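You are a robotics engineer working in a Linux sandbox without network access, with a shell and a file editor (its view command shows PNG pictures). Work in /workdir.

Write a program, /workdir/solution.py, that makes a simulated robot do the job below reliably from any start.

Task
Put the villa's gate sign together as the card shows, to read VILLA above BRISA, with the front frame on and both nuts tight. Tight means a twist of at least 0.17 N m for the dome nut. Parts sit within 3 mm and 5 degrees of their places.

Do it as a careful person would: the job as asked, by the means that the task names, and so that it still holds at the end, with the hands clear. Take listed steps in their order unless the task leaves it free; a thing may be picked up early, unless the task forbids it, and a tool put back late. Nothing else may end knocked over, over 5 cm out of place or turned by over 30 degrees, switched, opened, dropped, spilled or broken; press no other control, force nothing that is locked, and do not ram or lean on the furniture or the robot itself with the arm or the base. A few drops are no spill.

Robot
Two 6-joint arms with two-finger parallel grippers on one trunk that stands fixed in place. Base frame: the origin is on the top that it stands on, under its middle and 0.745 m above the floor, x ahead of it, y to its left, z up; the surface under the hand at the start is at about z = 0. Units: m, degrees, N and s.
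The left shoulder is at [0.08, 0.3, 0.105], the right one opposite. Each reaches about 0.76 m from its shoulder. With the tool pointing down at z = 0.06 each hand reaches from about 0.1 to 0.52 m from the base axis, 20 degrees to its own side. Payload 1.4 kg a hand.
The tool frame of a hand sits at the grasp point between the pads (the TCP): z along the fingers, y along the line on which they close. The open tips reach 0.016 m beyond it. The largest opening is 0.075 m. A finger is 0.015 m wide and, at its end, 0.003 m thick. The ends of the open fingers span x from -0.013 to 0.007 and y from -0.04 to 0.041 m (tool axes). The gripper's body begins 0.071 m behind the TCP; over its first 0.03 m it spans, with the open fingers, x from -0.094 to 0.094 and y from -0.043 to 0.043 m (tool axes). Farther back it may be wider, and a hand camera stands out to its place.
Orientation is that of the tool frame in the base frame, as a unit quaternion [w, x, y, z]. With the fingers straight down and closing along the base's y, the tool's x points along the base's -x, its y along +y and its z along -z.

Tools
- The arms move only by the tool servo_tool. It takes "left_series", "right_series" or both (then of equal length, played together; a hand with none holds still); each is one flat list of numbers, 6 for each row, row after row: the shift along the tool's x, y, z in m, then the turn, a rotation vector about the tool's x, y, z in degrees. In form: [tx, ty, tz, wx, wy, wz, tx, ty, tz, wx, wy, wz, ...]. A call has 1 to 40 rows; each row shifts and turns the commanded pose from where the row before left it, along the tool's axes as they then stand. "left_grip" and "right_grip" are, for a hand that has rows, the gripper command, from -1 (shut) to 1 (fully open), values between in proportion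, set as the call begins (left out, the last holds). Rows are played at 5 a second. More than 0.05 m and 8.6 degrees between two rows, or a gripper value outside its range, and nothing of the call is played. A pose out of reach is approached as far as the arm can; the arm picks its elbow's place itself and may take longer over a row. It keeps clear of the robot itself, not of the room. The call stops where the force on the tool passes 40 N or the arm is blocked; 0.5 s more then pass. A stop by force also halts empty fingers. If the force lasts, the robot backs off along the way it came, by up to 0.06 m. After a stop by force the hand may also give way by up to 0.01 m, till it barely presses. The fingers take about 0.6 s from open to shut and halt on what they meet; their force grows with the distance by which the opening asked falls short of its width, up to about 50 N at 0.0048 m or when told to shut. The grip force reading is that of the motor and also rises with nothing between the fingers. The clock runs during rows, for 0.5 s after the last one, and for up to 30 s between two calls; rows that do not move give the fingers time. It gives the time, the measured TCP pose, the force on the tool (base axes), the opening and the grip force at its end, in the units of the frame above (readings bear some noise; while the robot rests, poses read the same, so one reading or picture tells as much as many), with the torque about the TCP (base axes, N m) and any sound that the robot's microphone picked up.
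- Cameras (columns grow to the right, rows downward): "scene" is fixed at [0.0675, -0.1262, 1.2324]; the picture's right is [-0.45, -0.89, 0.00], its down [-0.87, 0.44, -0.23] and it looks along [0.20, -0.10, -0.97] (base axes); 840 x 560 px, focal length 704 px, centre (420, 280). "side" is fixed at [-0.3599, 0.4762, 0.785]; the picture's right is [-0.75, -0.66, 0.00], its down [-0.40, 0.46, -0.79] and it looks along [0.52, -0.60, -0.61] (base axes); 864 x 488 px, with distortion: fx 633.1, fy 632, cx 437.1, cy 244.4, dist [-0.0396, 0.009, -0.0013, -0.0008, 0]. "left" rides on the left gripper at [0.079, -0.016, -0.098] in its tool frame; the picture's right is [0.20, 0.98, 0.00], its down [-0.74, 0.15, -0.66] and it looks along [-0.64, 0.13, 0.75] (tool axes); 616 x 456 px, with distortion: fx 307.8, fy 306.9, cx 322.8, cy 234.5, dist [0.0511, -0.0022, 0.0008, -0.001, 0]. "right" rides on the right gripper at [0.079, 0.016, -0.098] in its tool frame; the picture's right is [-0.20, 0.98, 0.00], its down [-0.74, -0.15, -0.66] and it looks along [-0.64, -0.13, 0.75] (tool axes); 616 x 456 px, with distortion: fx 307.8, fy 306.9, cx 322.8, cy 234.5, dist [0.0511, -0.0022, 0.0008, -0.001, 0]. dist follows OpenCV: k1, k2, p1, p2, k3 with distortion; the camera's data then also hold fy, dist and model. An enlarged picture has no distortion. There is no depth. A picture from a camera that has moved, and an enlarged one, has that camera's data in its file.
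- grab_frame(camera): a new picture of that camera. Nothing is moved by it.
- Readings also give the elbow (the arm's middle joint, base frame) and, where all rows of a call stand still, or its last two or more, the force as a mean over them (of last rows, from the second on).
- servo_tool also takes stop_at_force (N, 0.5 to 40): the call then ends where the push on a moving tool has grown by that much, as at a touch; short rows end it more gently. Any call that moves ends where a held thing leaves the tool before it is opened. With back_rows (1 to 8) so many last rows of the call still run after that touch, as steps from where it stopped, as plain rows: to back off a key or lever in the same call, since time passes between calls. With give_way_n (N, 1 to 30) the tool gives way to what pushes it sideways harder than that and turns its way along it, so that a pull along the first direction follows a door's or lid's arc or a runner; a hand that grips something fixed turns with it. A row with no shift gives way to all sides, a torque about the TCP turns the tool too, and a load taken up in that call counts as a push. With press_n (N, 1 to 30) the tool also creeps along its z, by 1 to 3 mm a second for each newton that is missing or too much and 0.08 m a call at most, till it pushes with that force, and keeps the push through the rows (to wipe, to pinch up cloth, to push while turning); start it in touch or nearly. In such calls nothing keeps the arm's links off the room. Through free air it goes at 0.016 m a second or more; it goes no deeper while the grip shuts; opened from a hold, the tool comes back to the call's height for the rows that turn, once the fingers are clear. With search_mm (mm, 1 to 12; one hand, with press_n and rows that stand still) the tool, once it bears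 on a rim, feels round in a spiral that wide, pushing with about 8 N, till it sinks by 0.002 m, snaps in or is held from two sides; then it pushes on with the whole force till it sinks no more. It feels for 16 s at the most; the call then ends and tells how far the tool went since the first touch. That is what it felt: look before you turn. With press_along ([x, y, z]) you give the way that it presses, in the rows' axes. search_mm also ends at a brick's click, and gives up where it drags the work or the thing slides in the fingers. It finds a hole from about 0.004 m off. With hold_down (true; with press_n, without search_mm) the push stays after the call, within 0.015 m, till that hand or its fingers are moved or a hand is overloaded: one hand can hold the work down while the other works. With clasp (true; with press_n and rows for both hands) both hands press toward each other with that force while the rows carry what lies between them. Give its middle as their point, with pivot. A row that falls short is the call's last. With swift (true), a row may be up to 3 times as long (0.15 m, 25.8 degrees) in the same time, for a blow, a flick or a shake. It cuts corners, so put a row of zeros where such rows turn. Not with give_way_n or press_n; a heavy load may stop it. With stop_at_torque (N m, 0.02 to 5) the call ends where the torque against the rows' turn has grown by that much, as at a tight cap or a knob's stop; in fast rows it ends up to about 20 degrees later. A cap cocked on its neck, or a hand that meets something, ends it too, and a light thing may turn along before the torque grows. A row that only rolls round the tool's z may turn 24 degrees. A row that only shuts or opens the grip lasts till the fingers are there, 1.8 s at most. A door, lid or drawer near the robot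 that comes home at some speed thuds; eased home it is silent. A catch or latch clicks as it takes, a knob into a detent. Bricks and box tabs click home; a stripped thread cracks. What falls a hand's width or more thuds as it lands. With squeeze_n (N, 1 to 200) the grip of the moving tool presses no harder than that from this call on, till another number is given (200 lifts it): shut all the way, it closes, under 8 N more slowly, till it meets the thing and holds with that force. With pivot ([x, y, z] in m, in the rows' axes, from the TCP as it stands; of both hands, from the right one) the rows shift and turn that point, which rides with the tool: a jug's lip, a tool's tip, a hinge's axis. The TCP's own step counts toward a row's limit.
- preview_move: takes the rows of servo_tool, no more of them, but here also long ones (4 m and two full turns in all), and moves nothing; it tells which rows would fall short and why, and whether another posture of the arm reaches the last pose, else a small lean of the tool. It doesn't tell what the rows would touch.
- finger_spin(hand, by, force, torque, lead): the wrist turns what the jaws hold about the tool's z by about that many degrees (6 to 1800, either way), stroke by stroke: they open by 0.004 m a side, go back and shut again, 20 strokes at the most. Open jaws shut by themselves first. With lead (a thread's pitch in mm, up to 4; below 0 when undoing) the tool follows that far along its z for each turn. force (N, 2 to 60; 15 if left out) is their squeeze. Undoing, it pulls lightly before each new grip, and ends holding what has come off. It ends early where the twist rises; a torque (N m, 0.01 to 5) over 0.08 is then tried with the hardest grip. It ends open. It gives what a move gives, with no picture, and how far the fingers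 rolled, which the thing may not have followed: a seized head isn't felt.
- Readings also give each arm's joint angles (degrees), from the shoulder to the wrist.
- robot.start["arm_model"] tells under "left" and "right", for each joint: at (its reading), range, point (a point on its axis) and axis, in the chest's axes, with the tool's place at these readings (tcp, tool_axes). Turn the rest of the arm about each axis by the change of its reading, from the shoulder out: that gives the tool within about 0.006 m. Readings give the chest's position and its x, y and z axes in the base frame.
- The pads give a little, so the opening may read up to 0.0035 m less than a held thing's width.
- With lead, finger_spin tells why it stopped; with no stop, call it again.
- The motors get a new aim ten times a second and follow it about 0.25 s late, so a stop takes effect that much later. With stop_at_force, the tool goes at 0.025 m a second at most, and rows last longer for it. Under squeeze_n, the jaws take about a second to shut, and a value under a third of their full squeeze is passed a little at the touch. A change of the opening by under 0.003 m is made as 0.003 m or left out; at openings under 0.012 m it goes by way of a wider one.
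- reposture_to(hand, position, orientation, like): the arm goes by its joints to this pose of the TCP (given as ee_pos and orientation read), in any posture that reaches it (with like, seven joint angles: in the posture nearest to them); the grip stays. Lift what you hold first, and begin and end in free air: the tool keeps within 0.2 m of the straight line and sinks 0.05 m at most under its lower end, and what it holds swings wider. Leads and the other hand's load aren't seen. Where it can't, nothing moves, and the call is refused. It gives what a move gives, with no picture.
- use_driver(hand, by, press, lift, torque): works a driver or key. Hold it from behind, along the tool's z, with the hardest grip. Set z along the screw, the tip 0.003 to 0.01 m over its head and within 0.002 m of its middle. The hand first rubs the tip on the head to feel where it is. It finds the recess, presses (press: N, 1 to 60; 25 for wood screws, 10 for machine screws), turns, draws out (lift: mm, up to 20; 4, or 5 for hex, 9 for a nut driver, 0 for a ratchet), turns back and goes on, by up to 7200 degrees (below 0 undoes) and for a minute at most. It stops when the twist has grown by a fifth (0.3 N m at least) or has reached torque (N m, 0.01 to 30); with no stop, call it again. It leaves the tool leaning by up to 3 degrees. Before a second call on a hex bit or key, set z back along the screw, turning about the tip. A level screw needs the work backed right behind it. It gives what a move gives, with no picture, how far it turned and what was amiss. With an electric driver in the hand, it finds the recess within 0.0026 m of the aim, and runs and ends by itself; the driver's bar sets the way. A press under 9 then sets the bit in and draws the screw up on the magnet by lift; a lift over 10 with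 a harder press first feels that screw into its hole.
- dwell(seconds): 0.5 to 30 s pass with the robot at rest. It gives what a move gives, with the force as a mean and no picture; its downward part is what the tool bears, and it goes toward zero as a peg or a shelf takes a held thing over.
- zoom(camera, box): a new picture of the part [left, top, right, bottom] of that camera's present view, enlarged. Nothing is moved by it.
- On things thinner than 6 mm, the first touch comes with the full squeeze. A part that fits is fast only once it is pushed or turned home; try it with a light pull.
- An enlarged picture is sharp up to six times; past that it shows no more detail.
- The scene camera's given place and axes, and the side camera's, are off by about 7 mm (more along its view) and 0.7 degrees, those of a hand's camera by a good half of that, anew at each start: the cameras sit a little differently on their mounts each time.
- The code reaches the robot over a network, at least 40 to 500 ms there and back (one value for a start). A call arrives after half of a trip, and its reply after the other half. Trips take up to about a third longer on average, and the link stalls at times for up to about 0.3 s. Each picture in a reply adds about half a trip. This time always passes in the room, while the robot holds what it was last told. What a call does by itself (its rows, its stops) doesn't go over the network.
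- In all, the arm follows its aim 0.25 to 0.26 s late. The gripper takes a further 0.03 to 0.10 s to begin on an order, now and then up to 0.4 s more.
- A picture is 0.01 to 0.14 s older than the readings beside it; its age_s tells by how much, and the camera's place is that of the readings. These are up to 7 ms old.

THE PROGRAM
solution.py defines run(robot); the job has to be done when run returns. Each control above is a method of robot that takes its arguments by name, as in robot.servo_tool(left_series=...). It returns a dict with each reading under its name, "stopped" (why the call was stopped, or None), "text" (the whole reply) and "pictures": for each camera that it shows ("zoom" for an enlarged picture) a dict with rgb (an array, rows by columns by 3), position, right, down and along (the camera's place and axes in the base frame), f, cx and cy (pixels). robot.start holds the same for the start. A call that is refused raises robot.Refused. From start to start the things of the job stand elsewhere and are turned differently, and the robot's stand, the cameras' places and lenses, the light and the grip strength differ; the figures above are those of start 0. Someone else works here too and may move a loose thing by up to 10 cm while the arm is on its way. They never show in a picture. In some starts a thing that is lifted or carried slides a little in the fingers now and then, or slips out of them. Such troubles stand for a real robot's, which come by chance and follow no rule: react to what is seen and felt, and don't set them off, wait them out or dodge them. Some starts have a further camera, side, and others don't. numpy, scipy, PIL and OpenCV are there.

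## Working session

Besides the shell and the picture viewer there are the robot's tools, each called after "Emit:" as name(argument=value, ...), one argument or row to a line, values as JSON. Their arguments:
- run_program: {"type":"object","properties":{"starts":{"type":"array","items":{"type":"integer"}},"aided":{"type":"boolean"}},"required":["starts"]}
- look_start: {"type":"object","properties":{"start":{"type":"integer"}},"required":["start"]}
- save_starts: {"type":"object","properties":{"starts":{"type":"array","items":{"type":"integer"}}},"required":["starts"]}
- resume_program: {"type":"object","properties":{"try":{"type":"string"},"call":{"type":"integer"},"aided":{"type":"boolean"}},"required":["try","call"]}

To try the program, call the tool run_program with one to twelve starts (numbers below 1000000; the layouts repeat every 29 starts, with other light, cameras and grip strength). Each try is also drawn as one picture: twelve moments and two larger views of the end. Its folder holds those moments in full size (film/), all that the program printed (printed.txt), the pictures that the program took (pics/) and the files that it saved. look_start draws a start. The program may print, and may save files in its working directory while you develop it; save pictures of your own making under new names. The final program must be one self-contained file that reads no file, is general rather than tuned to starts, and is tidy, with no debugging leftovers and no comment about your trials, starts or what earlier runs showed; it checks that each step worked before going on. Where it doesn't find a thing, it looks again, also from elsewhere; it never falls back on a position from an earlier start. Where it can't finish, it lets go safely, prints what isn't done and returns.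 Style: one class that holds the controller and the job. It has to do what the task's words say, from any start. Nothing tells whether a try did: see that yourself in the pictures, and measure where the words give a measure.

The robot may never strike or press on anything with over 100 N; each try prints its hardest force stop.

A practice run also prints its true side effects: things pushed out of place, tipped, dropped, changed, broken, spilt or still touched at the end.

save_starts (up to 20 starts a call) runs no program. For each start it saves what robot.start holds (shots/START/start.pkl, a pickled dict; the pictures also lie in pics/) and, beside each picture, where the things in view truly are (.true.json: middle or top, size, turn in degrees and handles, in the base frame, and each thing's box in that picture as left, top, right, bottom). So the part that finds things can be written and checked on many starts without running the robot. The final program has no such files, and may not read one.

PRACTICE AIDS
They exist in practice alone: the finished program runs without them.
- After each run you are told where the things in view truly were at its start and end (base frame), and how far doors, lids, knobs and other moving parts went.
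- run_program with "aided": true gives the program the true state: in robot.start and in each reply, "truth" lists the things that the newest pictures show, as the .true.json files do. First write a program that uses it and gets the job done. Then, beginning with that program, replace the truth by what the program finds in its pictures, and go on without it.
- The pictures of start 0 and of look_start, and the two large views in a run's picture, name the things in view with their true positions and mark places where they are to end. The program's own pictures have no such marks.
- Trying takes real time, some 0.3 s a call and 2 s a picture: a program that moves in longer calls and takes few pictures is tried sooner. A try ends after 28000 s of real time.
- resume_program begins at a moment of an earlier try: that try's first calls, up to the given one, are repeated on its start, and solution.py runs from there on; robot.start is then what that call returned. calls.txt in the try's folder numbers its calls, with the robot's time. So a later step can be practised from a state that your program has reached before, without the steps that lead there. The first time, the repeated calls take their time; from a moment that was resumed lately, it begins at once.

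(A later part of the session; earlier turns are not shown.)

View /workdir/view/m6.png

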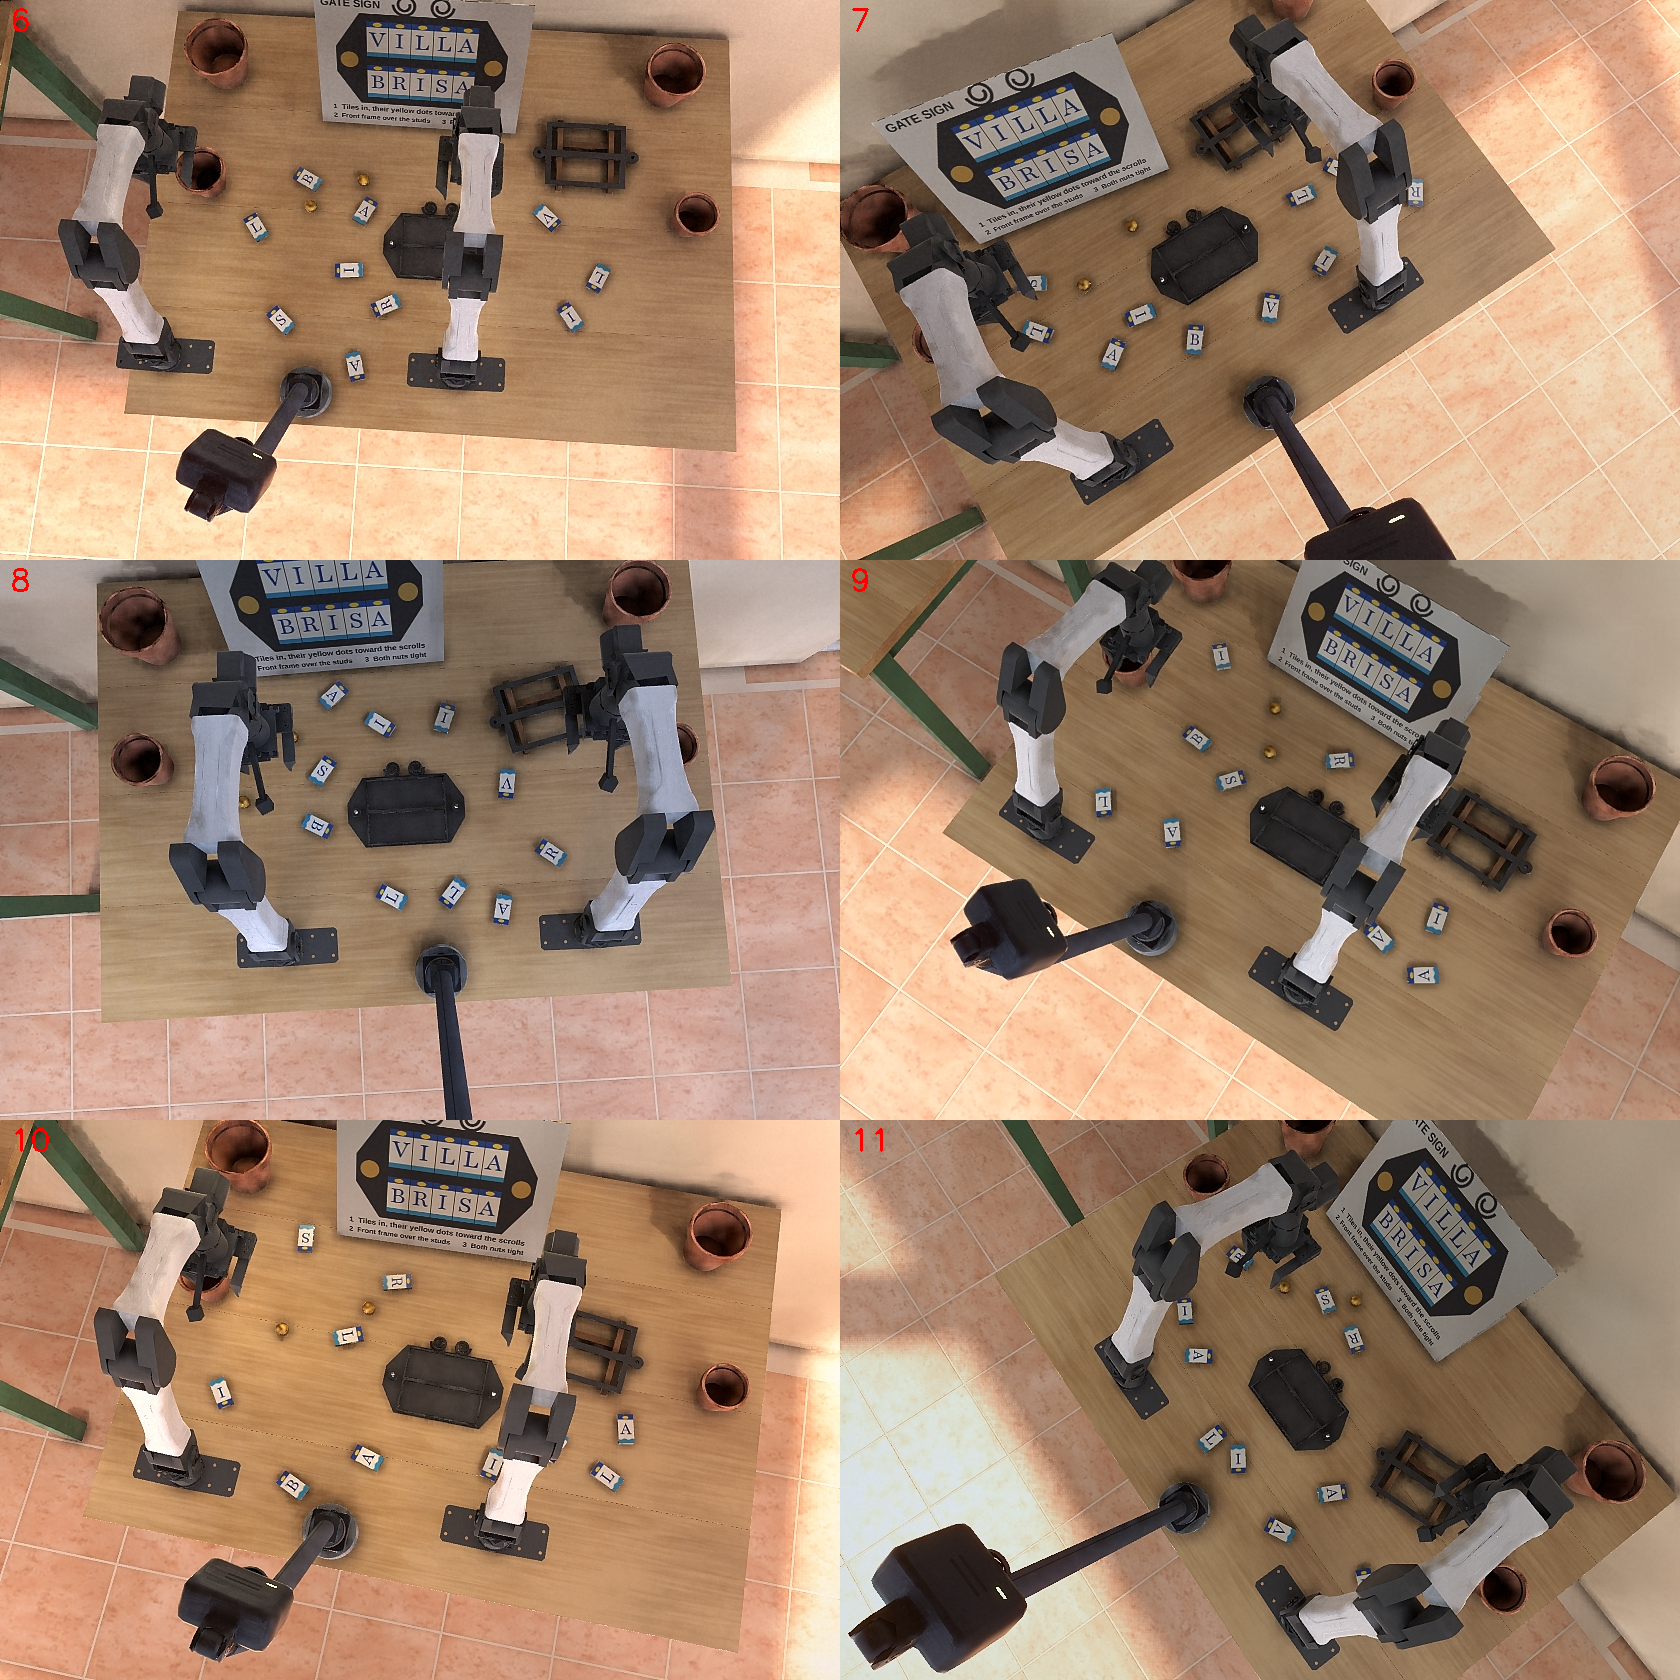

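```bash
cd /workdir; cat > tools_plot.py <<'E'
import json,glob,numpy as np,cv2
def things(s):
    out={}
    for f in glob.glob(f'shots/{s}/pics/*.true.json'):
        for x in json.load(open(f))['things']:
            out[(x['name'],tuple(x['centre']))]=x
    return list(out.values())
if __name__=='__main__':
    ims=[]
    for s in range(30):
        im=np.full((260,420,3),255,np.uint8)
        P=lambda x,y:(int(210-y*280),int(230-x*280))
        if s<29:
          for x in things(s):
            c=x['centre'];a=np.radians(x['yaw']);u=np.array([np.cos(a),np.sin(a)]);v=np.array([-u[1],u[0]])
            pts=[P(*(np.array(c[:2])+u*i*x['size'][0]/2+v*j*x['size'][1]/2)) for i,j in((1,1),(1,-1),(-1,-1),(-1,1))]
            col={'letter tile':(255,0,0),'dome nut':(0,160,220),'sign back':(0,0,0),'front frame':(0,128,0)}.get(x['name'],(150,150,200))
            cv2.polylines(im,[np.array(pts)],True,col,1,cv2.LINE_AA)
          for y in(.3,-.3):
            cv2.circle(im,P(.06,y),8,(0,0,255)); cv2.circle(im,P(.06,y),int(.5*280),(200,200,255))
          cv2.putText(im,str(s),(5,20),0,.6,(0,0,0))
        cv2.rectangle(im,(0,0),(419,259),(0,0,0))
        ims.append(im)
    cv2.imwrite('view/layouts.png',np.vstack([np.hstack(ims[i:i+5]) for i in range(0,30,5)]))
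    names={}
    for s in range(29):
        for x in things(s): names.setdefault(x['name'],[]).append(x)
    for n,l in names.items(): print(n,len(l),{tuple(x['size']) for x in l}, [k for k in l[0]])
    for s in range(29):
        T=things(s); sb=[x for x in T if x['name']=='sign back']
        print(s, [(x['centre'],x['yaw']) for x in sb], [(x['centre'],x['size']) for x in T if x['name']=='sign card'])
        print('    ',[(round(np.hypot(x['centre'][0]-.06,x['centre'][1]-.3),2),round(np.hypot(x['centre'][0]-.06,x['centre'][1]+.3),2)) for x in T if x['name'] in('letter tile',)].__repr__().replace('np.float64',''))
E
python3 tools_plot.py
cat > solution.py <<'E'
import numpy as np, json
def run(robot):
    s=robot.start
    print(json.dumps(s.get('truth'))[:6000])
    r=robot.zoom(camera='scene',box=[120,0,440,215]); print(r['text']); print({k:v for k,v in r['pictures']['zoom'].items() if k!='rgb'}, r['pictures']['zoom']['rgb'].shape)
    r=robot.zoom(camera='scene',box=[440,60,590,180]); print({k:v for k,v in r['pictures']['zoom'].items() if k!='rgb'}, r['pictures']['zoom']['rgb'].shape)
    r=robot.zoom(camera='scene',box=[340,220,490,340])
    r=robot.zoom(camera='scene',box=[190,210,340,330])
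    r=robot.zoom(camera='side',box=[360,200,490,300])
    r=robot.zoom(camera='side',box=[390,120,500,200])
    r=robot.zoom(camera='side',box=[220,220,340,320])
    r=robot.zoom(camera='right',box=[480,140,590,230]); print({k:v for k,v in r['pictures']['zoom'].items() if k!='rgb'}, r['pictures']['zoom']['rgb'].shape)
    r=robot.zoom(camera='right',box=[260,170,360,260])
    r=robot.zoom(camera='right',box=[160,0,360,150])
    r=robot.zoom(camera='right',box=[0,200,220,350])
    r=robot.zoom(camera='right',box=[0,0,616,456]); print({k:v for k,v in r['pictures']['zoom'].items() if k!='rgb'}, r['pictures']['zoom']['rgb'].shape)
    print(r.keys()); print(r['text'])
    r=robot.grab_frame(camera='right'); print(r.keys()); print(r['text'])
    r=robot.servo_tool(right_series=[0,0,-0.03,0,0,0]*3); print(r.keys()); print(r['text']); print(r['pictures'].keys())
    r=robot.dwell(seconds=0.5); print(r.keys()); print(r['text']); print(r['pictures'].keys())
    r=robot.preview_move(right_series=[0,0,-0.3,0,0,0,0,0,0,0,0,170,-0.5,0,0,0,0,0]); print(r.keys()); print(r['text'])
E
```

```text
letter tile 290 {(0.03, 0.058, 0.009)} ['name', 'centre', 'size', 'yaw', 'tilt', 'foot_top_z']
front frame 29 {(0.226, 0.142, 0.005)} ['name', 'centre', 'size', 'yaw', 'tilt', 'foot_top_z']
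dome nut 58 {(0.025, 0.025, 0.018)} ['name', 'centre', 'size', 'yaw', 'tilt', 'foot_top_z']
clay flower pot 37 {(0.1, 0.095, 0.085), (0.09, 0.086, 0.076)} ['name', 'centre', 'size', 'yaw', 'tilt', 'foot_top_z', 'box']
sign back 21 {(0.236, 0.171, 0.026)} ['name', 'centre', 'size', 'yaw', 'tilt', 'foot_top_z']
frame rest 27 {(0.122, 0.156, 0.014)} ['name', 'centre', 'size', 'yaw', 'tilt', 'foot_top_z']
sign card 2 {(0.42, 0.193, 0.265)} ['name', 'centre', 'size', 'yaw', 'tilt', 'foot_top_z', 'box']
0 [([0.334, -0.25, 0.013], -90.0)] []
     [((0.82), (0.22)), ((0.44), (0.55)), ((0.94), (0.35)), ((0.37), (0.42)), ((0.7), (0.15)), ((0.4), (0.25)), ((0.76), (0.42)), ((0.86), (0.34)), ((0.3), (0.3)), ((0.49), (0.49))]
1 [([0.334, -0.05, 0.013], -90.0)] []
     [((0.71), (0.24)), ((0.27), (0.36)), ((0.63), (0.25)), ((0.57), (0.53)), ((0.56), (0.1)), ((0.47), (0.64)), ((0.66), (0.47)), ((0.37), (0.25)), ((0.21), (0.58)), ((0.19), (0.49))]
2 [([0.334, -0.15, 0.013], -90.0)] []
     [((0.81), (0.23)), ((0.42), (0.54)), ((0.65), (0.45)), ((0.56), (0.47)), ((0.59), (0.1)), ((0.34), (0.29)), ((0.75), (0.48)), ((0.74), (0.23)), ((0.59), (0.57)), ((0.24), (0.61))]
3 [([0.334, -0.25, 0.013], -90.0)] []
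     [((0.79), (0.19)), ((0.75), (0.42)), ((0.65), (0.46)), ((0.42), (0.33)), ((0.97), (0.39)), ((0.41), (0.54)), ((0.83), (0.51)), ((0.9), (0.37)), ((0.3), (0.38)), ((0.42), (0.19))]
4 [] []
     [((0.73), (0.23)), ((0.12), (0.5)), ((0.53), (0.55)), ((0.47), (0.63)), ((0.57), (0.35)), ((0.26), (0.39)), ((0.42), (0.21)), ((0.61), (0.11)), ((0.18), (0.68)), ((0.3), (0.75))]
5 [] []
     [((0.61), (0.22)), ((0.28), (0.62)), ((0.44), (0.22)), ((0.34), (0.3)), ((0.59), (0.53)), ((0.19), (0.75)), ((0.43), (0.17)), ((0.68), (0.17)), ((0.48), (0.84)), ((0.49), (0.65))]
6 [([0.334, -0.25, 0.013], -90.0)] [([0.682, -0.192, 0.133], [0.42, 0.193, 0.265])]
     [((0.85), (0.38)), ((0.41), (0.31)), ((0.91), (0.36)), ((0.32), (0.52)), ((0.51), (0.39)), ((0.47), (0.52)), ((0.47), (0.2)), ((0.84), (0.26)), ((0.25), (0.38)), ((0.39), (0.21))]
7 [([0.334, -0.05, 0.013], -90.0)] []
     [((0.41), (0.22)), ((0.28), (0.48)), ((0.64), (0.26)), ((0.31), (0.69)), ((0.73), (0.28)), ((0.27), (0.38)), ((0.8), (0.23)), ((0.56), (0.13)), ((0.4), (0.7)), ((0.21), (0.54))]
8 [] []
     [((0.55), (0.33)), ((0.48), (0.59)), ((0.34), (0.28)), ((0.23), (0.4)), ((0.43), (0.18)), ((0.25), (0.58)), ((0.56), (0.17)), ((0.56), (0.52)), ((0.36), (0.62)), ((0.52), (0.7))]
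9 [([0.334, -0.15, 0.013], -90.0)] []
     [((0.7), (0.18)), ((0.51), (0.72)), ((0.78), (0.46)), ((0.12), (0.54)), ((0.8), (0.23)), ((0.35), (0.55)), ((0.61), (0.47)), ((0.8), (0.3)), ((0.38), (0.44)), ((0.26), (0.4))]
10 [([0.334, -0.15, 0.013], -90.0)] []
     [((0.71), (0.2)), ((0.16), (0.59)), ((0.8), (0.24)), ((0.41), (0.48)), ((0.85), (0.32)), ((0.21), (0.39)), ((0.55), (0.54)), ((0.59), (0.13)), ((0.52), (0.71)), ((0.35), (0.28))]
11 [] []
     [((0.45), (0.17)), ((0.18), (0.67)), ((0.65), (0.15)), ((0.22), (0.39)), ((0.49), (0.25)), ((0.35), (0.77)), ((0.48), (0.58)), ((0.29), (0.33)), ((0.45), (0.66)), ((0.15), (0.57))]
12 [([0.334, -0.15, 0.013], -90.0)] []
     [((0.9), (0.36)), ((0.57), (0.49)), ((0.43), (0.22)), ((0.71), (0.48)), ((0.72), (0.13)), ((0.49), (0.58)), ((0.82), (0.27)), ((0.75), (0.25)), ((0.36), (0.43)), ((0.31), (0.32))]
13 [([0.334, -0.05, 0.013], -90.0)] []
     [((0.57), (0.17)), ((0.36), (0.56)), ((0.62), (0.32)), ((0.62), (0.48)), ((0.44), (0.21)), ((0.33), (0.3)), ((0.66), (0.25)), ((0.71), (0.52)), ((0.47), (0.65)), ((0.25), (0.45))]
14 [] []
     [((0.55), (0.35)), ((0.23), (0.71)), ((0.52), (0.46)), ((0.46), (0.4)), ((0.32), (0.28)), ((0.2), (0.41)), ((0.58), (0.44)), ((0.65), (0.1)), ((0.43), (0.54)), ((0.21), (0.63))]
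15 [([0.334, -0.05, 0.013], -90.0)] []
     [((0.73), (0.28)), ((0.22), (0.49)), ((0.73), (0.2)), ((0.16), (0.44)), ((0.37), (0.25)), ((0.19), (0.69)), ((0.55), (0.51)), ((0.54), (0.12)), ((0.29), (0.52)), ((0.33), (0.73))]
16 [([0.334, 0.15, 0.013], -90.0)] []
     [((0.53), (0.26)), ((0.38), (0.86)), ((0.63), (0.29)), ((0.39), (0.93)), ((0.29), (0.38)), ((0.13), (0.73)), ((0.45), (0.36)), ((0.39), (0.25)), ((0.45), (0.66)), ((0.25), (0.84))]
17 [([0.334, 0.15, 0.013], -90.0)] []
     [((0.41), (0.21)), ((0.45), (0.69)), ((0.52), (0.56)), ((0.5), (0.63)), ((0.26), (0.39)), ((0.14), (0.52)), ((0.46), (0.35)), ((0.56), (0.21)), ((0.16), (0.64)), ((0.31), (0.8))]
18 [] []
     [((0.49), (0.29)), ((0.16), (0.57)), ((0.56), (0.19)), ((0.45), (0.73)), ((0.53), (0.4)), ((0.45), (0.84)), ((0.73), (0.33)), ((0.47), (0.17)), ((0.27), (0.81)), ((0.25), (0.75))]
19 [([0.334, 0.15, 0.013], -90.0)] []
     [((0.57), (0.23)), ((0.28), (0.84)), ((0.53), (0.16)), ((0.19), (0.74)), ((0.48), (0.64)), ((0.36), (0.81)), ((0.3), (0.32)), ((0.24), (0.41)), ((0.43), (0.91)), ((0.43), (0.79))]
20 [([0.334, 0.25, 0.013], -90.0)] []
     [((0.45), (0.36)), ((0.1), (0.6)), ((0.49), (0.26)), ((0.29), (0.81)), ((0.38), (0.3)), ((0.39), (0.87)), ((0.19), (0.42)), ((0.14), (0.51)), ((0.43), (0.78)), ((0.19), (0.79))]
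21 [([0.334, 0.15, 0.013], -90.0)] [([0.609, 0.31, 0.133], [0.42, 0.193, 0.265])]
     [((0.43), (0.37)), ((0.28), (0.82)), ((0.53), (0.2)), ((0.1), (0.53)), ((0.52), (0.56)), ((0.4), (0.8)), ((0.31), (0.34)), ((0.57), (0.38)), ((0.38), (0.86)), ((0.19), (0.79))]
22 [] []
     [((0.74), (0.23)), ((0.46), (0.64)), ((0.65), (0.17)), ((0.18), (0.43)), ((0.4), (0.21)), ((0.31), (0.32)), ((0.54), (0.13)), ((0.51), (0.48)), ((0.18), (0.63)), ((0.45), (0.53))]
23 [([0.334, 0.15, 0.013], -90.0)] []
     [((0.49), (0.59)), ((0.4), (0.86)), ((0.54), (0.52)), ((0.43), (0.62)), ((0.45), (0.16)), ((0.25), (0.74)), ((0.48), (0.19)), ((0.32), (0.33)), ((0.16), (0.51)), ((0.18), (0.76))]
24 [([0.334, 0.15, 0.013], -90.0)] []
     [((0.46), (0.19)), ((0.11), (0.56)), ((0.47), (0.61)), ((0.49), (0.83)), ((0.38), (0.28)), ((0.18), (0.74)), ((0.63), (0.26)), ((0.54), (0.28)), ((0.21), (0.8)), ((0.41), (0.68))]
25 [([0.334, -0.05, 0.013], -90.0)] []
     [((0.8), (0.23)), ((0.52), (0.53)), ((0.64), (0.26)), ((0.3), (0.58)), ((0.81), (0.3)), ((0.41), (0.73)), ((0.66), (0.15)), ((0.41), (0.22)), ((0.26), (0.37)), ((0.45), (0.68))]
26 [([0.334, -0.15, 0.013], -90.0)] []
     [((0.78), (0.2)), ((0.54), (0.16)), ((0.71), (0.48)), ((0.32), (0.29)), ((0.77), (0.3)), ((0.27), (0.45)), ((0.71), (0.16)), ((0.69), (0.26)), ((0.39), (0.56)), ((0.44), (0.47))]
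27 [] []
     [((0.7), (0.31)), ((0.53), (0.52)), ((0.55), (0.24)), ((0.21), (0.71)), ((0.21), (0.41)), ((0.41), (0.84)), ((0.49), (0.19)), ((0.57), (0.33)), ((0.51), (0.58)), ((0.43), (0.68))]
28 [([0.334, 0.1, 0.013], -90.0)] []
     [((0.57), (0.24)), ((0.45), (0.65)), ((0.56), (0.57)), ((0.46), (0.9)), ((0.27), (0.37)), ((0.18), (0.77)), ((0.55), (0.1)), ((0.46), (0.2)), ((0.13), (0.64)), ((0.25), (0.65))]
```

Emit:
run_program(
  starts=[0],
  aided=true,
)

```text
start 0: the program ran to its end; ended at 6 s after 16 calls; force stops 0; side effects: none; picture: runs/003_start0/film.png
truly, at the start (base frame, m): letter tile middle [0.096, -0.519, 0.005], turned -89.0 degrees; letter tile middle [0.446, 0.086, 0.005], turned -62.0 degrees; letter tile middle [0.12, -0.642, 0.005], turned -82.0 degrees; letter tile middle [0.318, 0.033, 0.005], turned -40.0 degrees; letter tile middle [0.184, -0.385, 0.005], turned -114.0 degrees; letter tile middle [0.182, -0.077, 0.005], turned 146.0 degrees; letter tile middle [0.482, -0.333, 0.005], turned -128.0 degrees; letter tile middle [0.33, -0.512, 0.005], turned 163.0 degrees; letter tile middle [0.086, 0.0, 0.005], turned 173.0 degrees; letter tile middle [0.45, -0.004, 0.005], turned 9.0 degrees; front frame middle [0.514, -0.538, 0.017], turned -94.0 degrees; dome nut middle [0.49, -0.136, 0.009], turned 3.0 degrees; dome nut middle [0.539, -0.016, 0.009], turned -134.0 degrees; clay flower pot middle [0.435, 0.25, 0.043], turned -90.0 degrees; sign back middle [0.334, -0.25, 0.013], turned -90.0 degrees; frame rest middle [0.514, -0.538, 0.007], turned -94.0 degrees
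truly, at the end (base frame, m): letter tile middle [0.096, -0.519, 0.005], turned -89.0 degrees; letter tile middle [0.446, 0.086, 0.005], turned -62.0 degrees; letter tile middle [0.12, -0.642, 0.005], turned -82.0 degrees; letter tile middle [0.318, 0.033, 0.005], turned -40.0 degrees; letter tile middle [0.184, -0.385, 0.005], turned -114.0 degrees; letter tile middle [0.182, -0.077, 0.005], turned 146.0 degrees; letter tile middle [0.482, -0.333, 0.005], turned -128.0 degrees; letter tile middle [0.33, -0.512, 0.005], turned 163.0 degrees; letter tile middle [0.086, 0.0, 0.005], turned 173.0 degrees; letter tile middle [0.45, -0.004, 0.005], turned 9.0 degrees; front frame middle [0.514, -0.538, 0.017], turned -94.0 degrees; dome nut middle [0.49, -0.136, 0.009], turned 3.0 degrees; dome nut middle [0.539, -0.016, 0.009], turned -134.0 degrees; clay flower pot middle [0.435, 0.25, 0.043], turned -90.0 degrees; sign back middle [0.334, -0.25, 0.013], turned -90.0 degrees; frame rest middle [0.514, -0.538, 0.007], turned -94.0 degrees
, 'chest position', 'chest axes', 'truth', 'pictures'])
clock: 4.1
left_ee_pos: [0.3974, 0.2964, 0.1173]
left_orientation: [-0.006, 0.001, 1.0, -0.002]
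left_force: [0.0, -0.2, 0.3]
left_wrist_torque: [-0.02, 0.03, -0.01]
left_grip_width: 0.075
left_finger_force: 0.1
left_joint angles: [0.5, 25.2, 0.0, 75.6, 79.9, 89.8, 0.3]
left_elbow: [0.192, 0.299, 0.3439]
right_ee_pos: [0.3943, -0.2971, 0.1457]
right_orientation: [-0.016, 0.0, 1.0, 0.002]
right_force: [-1.6, -0.1, -0.5]
right_wrist_torque: [-0.01, -0.01, 0.01]
right_grip_width: 0.075
right_finger_force: 0.1
right_joint angles: [0.4, 26.4, 0.0, 67.6, 87.8, 89.8, 0.3]
right_elbow: [0.1968, -0.2991, 0.3419]
right hand out of reach, approached as far as the arm can: row 1 (row 1: joint 4 at its end (1 is at the shoulder); short by 0.008 m and 0.0 degrees)
right joints allow a turn about the tool's z of: [120.0, -120.0]
chest position: [0.0001, -0.0001, 0.1051]
chest axes: [[1.0, 0.0, 0.0], [0.0, 1.0, 0.0], [0.0, 0.0, 1.0]]
dict_keys([])
dict_keys(['stopped', 'text', 'clock', 'left_ee_pos', 'left_orientation', 'left_force', 'left_mean force', 'left_wrist_torque', 'left_grip_width', 'left_finger_force', 'left_joint angles', 'left_elbow', 'right_ee_pos', 'right_orientation', 'right_force', 'right_mean force', 'right_wrist_torque', 'right_grip_width', 'right_finger_force', 'right_joint angles', 'right_elbow', 'chest position', 'chest axes', 'truth', 'pictures'])
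clock: 5.3
left_ee_pos: [0.3974, 0.2964, 0.1173]
left_orientation: [-0.006, 0.001, 1.0, -0.002]
left_force: [0.7, -0.5, 0.6]
left_mean force: [0.03, -0.09, 0.19]
left_wrist_torque: [-0.01, -0.03, -0.02]
left_grip_width: 0.075
left_finger_force: 0.1
left_joint angles: [0.5, 25.2, 0.0, 75.6, 79.9, 89.8, 0.3]
left_elbow: [0.192, 0.299, 0.3439]
right_ee_pos: [0.3945, -0.2968, 0.1457]
right_orientation: [-0.015, -0.001, 1.0, 0.002]
right_force: [-0.4, -1.2, -0.6]
right_mean force: [-0.41, 0.28, -0.22]
right_wrist_torque: [0.01, -0.01, -0.01]
right_grip_width: 0.075
right_finger_force: 0.0
right_joint angles: [0.4, 26.3, 0.0, 67.6, 87.7, 89.8, 0.4]
right_elbow: [0.1968, -0.2991, 0.3419]
chest position: [0.0001, -0.0001, 0.1051]
chest axes: [[1.0, 0.0, 0.0], [0.0, 1.0, 0.0], [0.0, 0.0, 1.0]]
dict_keys([])
dict_keys(['stopped', 'text', 'right hand would fall short', 'truth', 'pictures'])
right hand would fall short: row 1, 2, 3 (row 1: joint 4 at its end (1 is at the shoulder); short by 0.299 m and 0.0 degrees; no clear posture reaches the last pose from here)
```

View /workdir/view/layouts.png

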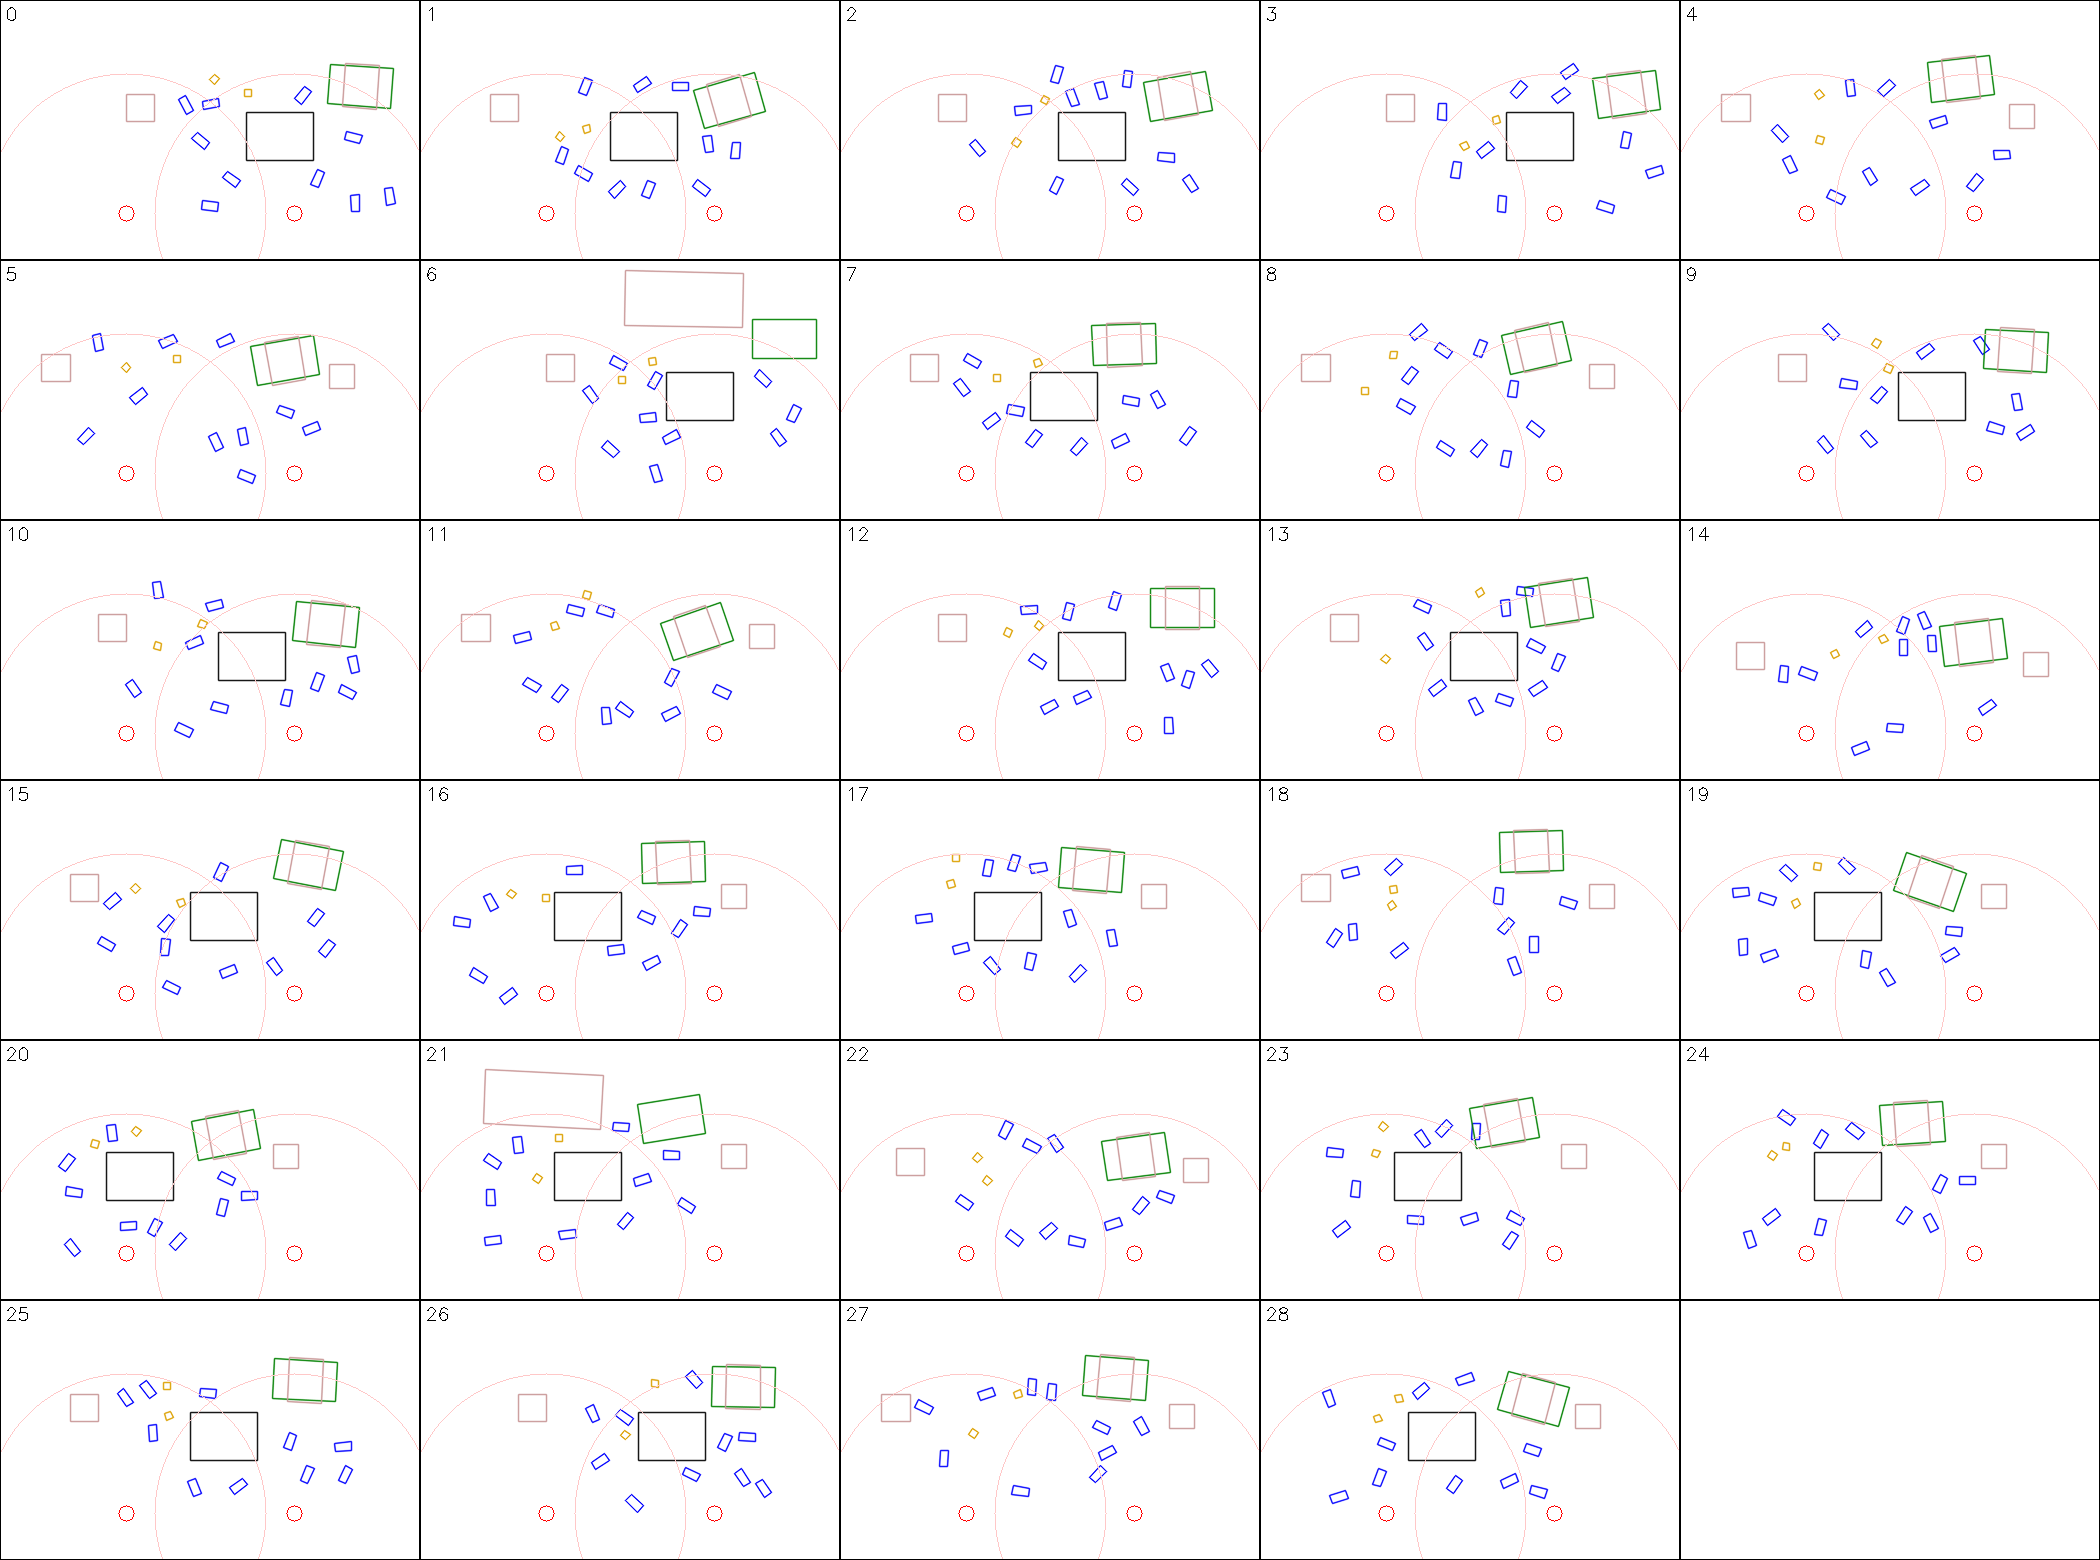

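```bash
cd /workdir; ls runs/003_start0 runs/003_start0/pics; cat runs/003_start0/calls.txt; head -c 12000 runs/003_start0/printed.txt | tail -c 8500 | head -c 5000
```

```text
runs/003_start0:
calls.txt
film
film.png
pics
printed.txt
solution.py

runs/003_start0/pics:
000_left.json
000_left.png
000_right.json
000_right.png
000_scene.json
000_scene.png
000_side.json
000_side.png
001_zoom.json
001_zoom.png
002_zoom.json
002_zoom.png
003_zoom.json
003_zoom.png
004_zoom.json
004_zoom.png
005_zoom.json
005_zoom.png
006_zoom.json
006_zoom.png
007_zoom.json
007_zoom.png
008_zoom.json
008_zoom.png
009_zoom.json
009_zoom.png
010_zoom.json
010_zoom.png
011_zoom.json
011_zoom.png
012_zoom.json
012_zoom.png
013_right.json
013_right.png
1 0.2 s zoom
2 0.4 s zoom
3 0.7 s zoom
4 0.9 s zoom
5 1.1 s zoom
6 1.4 s zoom
7 1.6 s zoom
8 1.9 s zoom
9 2.1 s zoom
10 2.4 s zoom
11 2.7 s zoom
12 2.9 s zoom
13 3.1 s grab_frame
14 4.1 s servo_tool
15 5.3 s dwell
16 5.4 s preview_move
[{"name": "letter tile", "centre": [0.096, -0.519, 0.005], "size": [0.03, 0.058, 0.009], "yaw": -89.0, "tilt": 0, "foot_top_z": [0.0, 0.009]}, {"name": "letter tile", "centre": [0.446, 0.086, 0.005], "size": [0.03, 0.058, 0.009], "yaw": -62.0, "tilt": 0, "foot_top_z": [0.0, 0.009]}, {"name": "letter tile", "centre": [0.12, -0.642, 0.005], "size": [0.03, 0.058, 0.009], "yaw": -82.0, "tilt": 0, "foot_top_z": [0.0, 0.009]}, {"name": "letter tile", "centre": [0.318, 0.033, 0.005], "size": [0.03, 0.058, 0.009], "yaw": -40.0, "tilt": 0, "foot_top_z": [0.0, 0.009]}, {"name": "letter tile", "centre": [0.184, -0.385, 0.005], "size": [0.03, 0.058, 0.009], "yaw": -114.0, "tilt": 0, "foot_top_z": [0.0, 0.009]}, {"name": "letter tile", "centre": [0.182, -0.077, 0.005], "size": [0.03, 0.058, 0.009], "yaw": 146.0, "tilt": 0, "foot_top_z":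 [0.0, 0.009]}, {"name": "letter tile", "centre": [0.482, -0.333, 0.005], "size": [0.03, 0.058, 0.009], "yaw": -128.0, "tilt": 0, "foot_top_z": [0.0, 0.009]}, {"name": "letter tile", "centre": [0.33, -0.512, 0.005], "size": [0.03, 0.058, 0.009], "yaw": 163.0, "tilt": 0, "foot_top_z": [0.0, 0.009]}, {"name": "letter tile", "centre": [0.086, 0.0, 0.005], "size": [0.03, 0.058, 0.009], "yaw": 173.0, "tilt": 0, "foot_top_z": [0.0, 0.009]}, {"name": "letter tile", "centre": [0.45, -0.004, 0.005], "size": [0.03, 0.058, 0.009], "yaw": 9.0, "tilt": 0, "foot_top_z": [0.0, 0.009]}, {"name": "front frame", "centre": [0.514, -0.538, 0.017], "size": [0.226, 0.142, 0.005], "yaw": -94.0, "tilt": 0, "foot_top_z": [0.014, 0.019]}, {"name": "dome nut", "centre": [0.49, -0.136, 0.009], "size": [0.025, 0.025, 0.018], "yaw": 3.0, "tilt": 0, "foot_top_z": [0.0, 0.019]}, {"name": "dome nut", "centre": [0.539, -0.016, 0.009], "size": [0.025, 0.025, 0.018], "yaw": -134.0, "tilt": 0, "foot_top_z": [0.0, 0.019]}, {"name": "clay flower pot", "centre": [0.435, 0.25, 0.043], "size": [0.1, 0.095, 0.085], "yaw": -90.0, "tilt": 0, "foot_top_z": [0.0, 0.085]}, {"name": "sign back", "centre": [0.334, -0.25, 0.013], "size": [0.236, 0.171, 0.026], "yaw": -90.0, "tilt": 0, "foot_top_z": [0.0, 0.026]}, {"name": "frame rest", "centre": [0.514, -0.538, 0.007], "size": [0.122, 0.156, 0.014], "yaw": -94.0, "tilt": 0, "foot_top_z": [0.0, 0.014]}]
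2.60 times; it has an f, cx and cy of its own
{'position': array([ 0.0675, -0.1262,  1.2324]), 'right': array([-0.4484, -0.8938,  0.    ]), 'down': array([-0.8704,  0.4366, -0.2276]), 'along': array([ 0.2035, -0.1021, -0.9737]), 'f': 1832.4, 'cx': 784.7, 'cy': 729.3, 'age_s': 0.107} (560, 840, 3)
{'position': array([ 0.0675, -0.1262,  1.2324]), 'right': array([-0.4484, -0.8938,  0.    ]), 'down': array([-0.8704,  0.4366, -0.2276]), 'along': array([ 0.2035, -0.1021, -0.9737]), 'f': 3283.0, 'cx': -23.3, 'cy': 1026.7, 'age_s': 0.092} (560, 840, 3)
{'position': array([ 0.318 , -0.2817,  0.223 ]), 'right': array([ 0.2037,  0.979 , -0.002 ]), 'down': array([ 0.7609, -0.1571,  0.6295]), 'along': array([ 0.616 , -0.1297, -0.777 ]), 'f': 1578.7, 'cx': -752.9, 'cy': 478.7, 'age_s': 0.027} (456, 616, 3)
{'position': array([ 0.318 , -0.2817,  0.223 ]), 'right': array([ 0.2037,  0.979 , -0.002 ]), 'down': array([ 0.7609, -0.1571,  0.6295]), 'along': array([ 0.616 , -0.1297, -0.777 ]), 'f': 314.7, 'cx': 318.4, 'cy': 234.3, 'age_s': 0.022} (456, 616, 3)
dict_keys(['stopped', 'text', '1.02 times; it has an f, cx and cy of its own', 'truth', 'pictures'])
1.02 times; it has an f, cx and cy of its own
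dict_keys(['stopped', 'text', 'taken', 'truth', 'pictures'])
taken
dict_keys(['stopped', 'text', 'clock', 'left_ee_pos', 'left_orientation', 'left_force', 'left_wrist_torque', 'left_grip_width', 'left_finger_force', 'left_joint angles', 'left_elbow', 'right_ee_pos', 'right_orientation', 'right_force', 'right_wrist_torque', 'right_grip_width', 'right_finger_force', 'right_joint angles', 'right_elbow', 'right hand out of reach, approached as far as the arm can', "right joints allow a turn about the tool's z of", 'chest position', 'chest axes', 'truth', 'pictures'])
clock: 4.1
left_ee_pos: [0.3974, 0.2964, 0.1173]
left_orientation: [-0.006, 0.001, 1.0, -0.002]
left_force: [0.0, -0.2, 0.3]
left_wrist_torque: [-0.02, 0.03, -0.01]
left_grip_width: 0.075
left_finger_force: 0.1
left_joint angles: [0.5, 25.2, 0.0, 75.6, 79.9, 89.8, 0.3]
left_elbow: [0.192, 0.299, 0.3439]
right_ee_pos: [0.3943, -0.2971, 0.1457]
right_orientation: [-0.016, 0.0, 1.0, 0.002]
right_force: [-1.6, -0.1, -0.5]
right_wrist_torque: [-0.01, -0.01, 0.01]
right_grip_width: 0.075
right_finger_force: 0.1
right_joint angles: [0.4, 26.4, 0.0, 67.6, 87.8, 89.8, 0.3]
right_elbow: [0.1968, -0.2991, 0.3419]
right hand out of reach, approached as far as the arm can: row 1 (row 1: joint 4 at its end (1 is at the shoulder); short by 0.008 m and 0.0 degrees)
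right joints allow a turn about the tool's z of: [120.0, -120.0]
chest position: [0.0001, -0.0001, 0.1051]
chest axes: [[1.0, 0.0, 0.0], [0.0, 1.0, 0.0], [0.0, 0.0, 1.0]]
dict_keys([])
dict_keys(['stopped', 
```

```bash
cd /workdir; cat > mont.py <<'E'
import sys,cv2,numpy as np
def mont(files,out,cols=2,scale=1.0):
    ims=[]
    for f in files:
        im=cv2.imread(f) if isinstance(f,str) else f
        if scale!=1: im=cv2.resize(im,None,fx=scale,fy=scale,interpolation=cv2.INTER_AREA if scale<1 else cv2.INTER_CUBIC)
        if isinstance(f,str):
            im=im.copy(); cv2.putText(im,f.split('/')[-1][:-4],(5,18),0,.55,(0,0,255),1,cv2.LINE_AA)
        ims.append(im)
    h=max(i.shape[0] for i in ims); w=max(i.shape[1] for i in ims)
    while len(ims)%cols: ims.append(np.zeros((h,w,3),np.uint8))
    ims=[cv2.copyMakeBorder(i,0,h-i.shape[0],0,w-i.shape[1],0) for i in ims]
    cv2.imwrite(out,np.vstack([np.hstack(ims[i:i+cols]) for i in range(0,len(ims),cols)]))
if __name__=='__main__':
    mont(sys.argv[4:],sys.argv[1],int(sys.argv[2]),float(sys.argv[3]))
E
P=runs/003_start0/pics; python3 mont.py view/a.png 2 1 $P/00[1-6]_zoom.png;  python3 mont.py view/b.png 2 1 $P/00[89]_zoom.png $P/01[01]_zoom.png
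```

```text
(no output)
```

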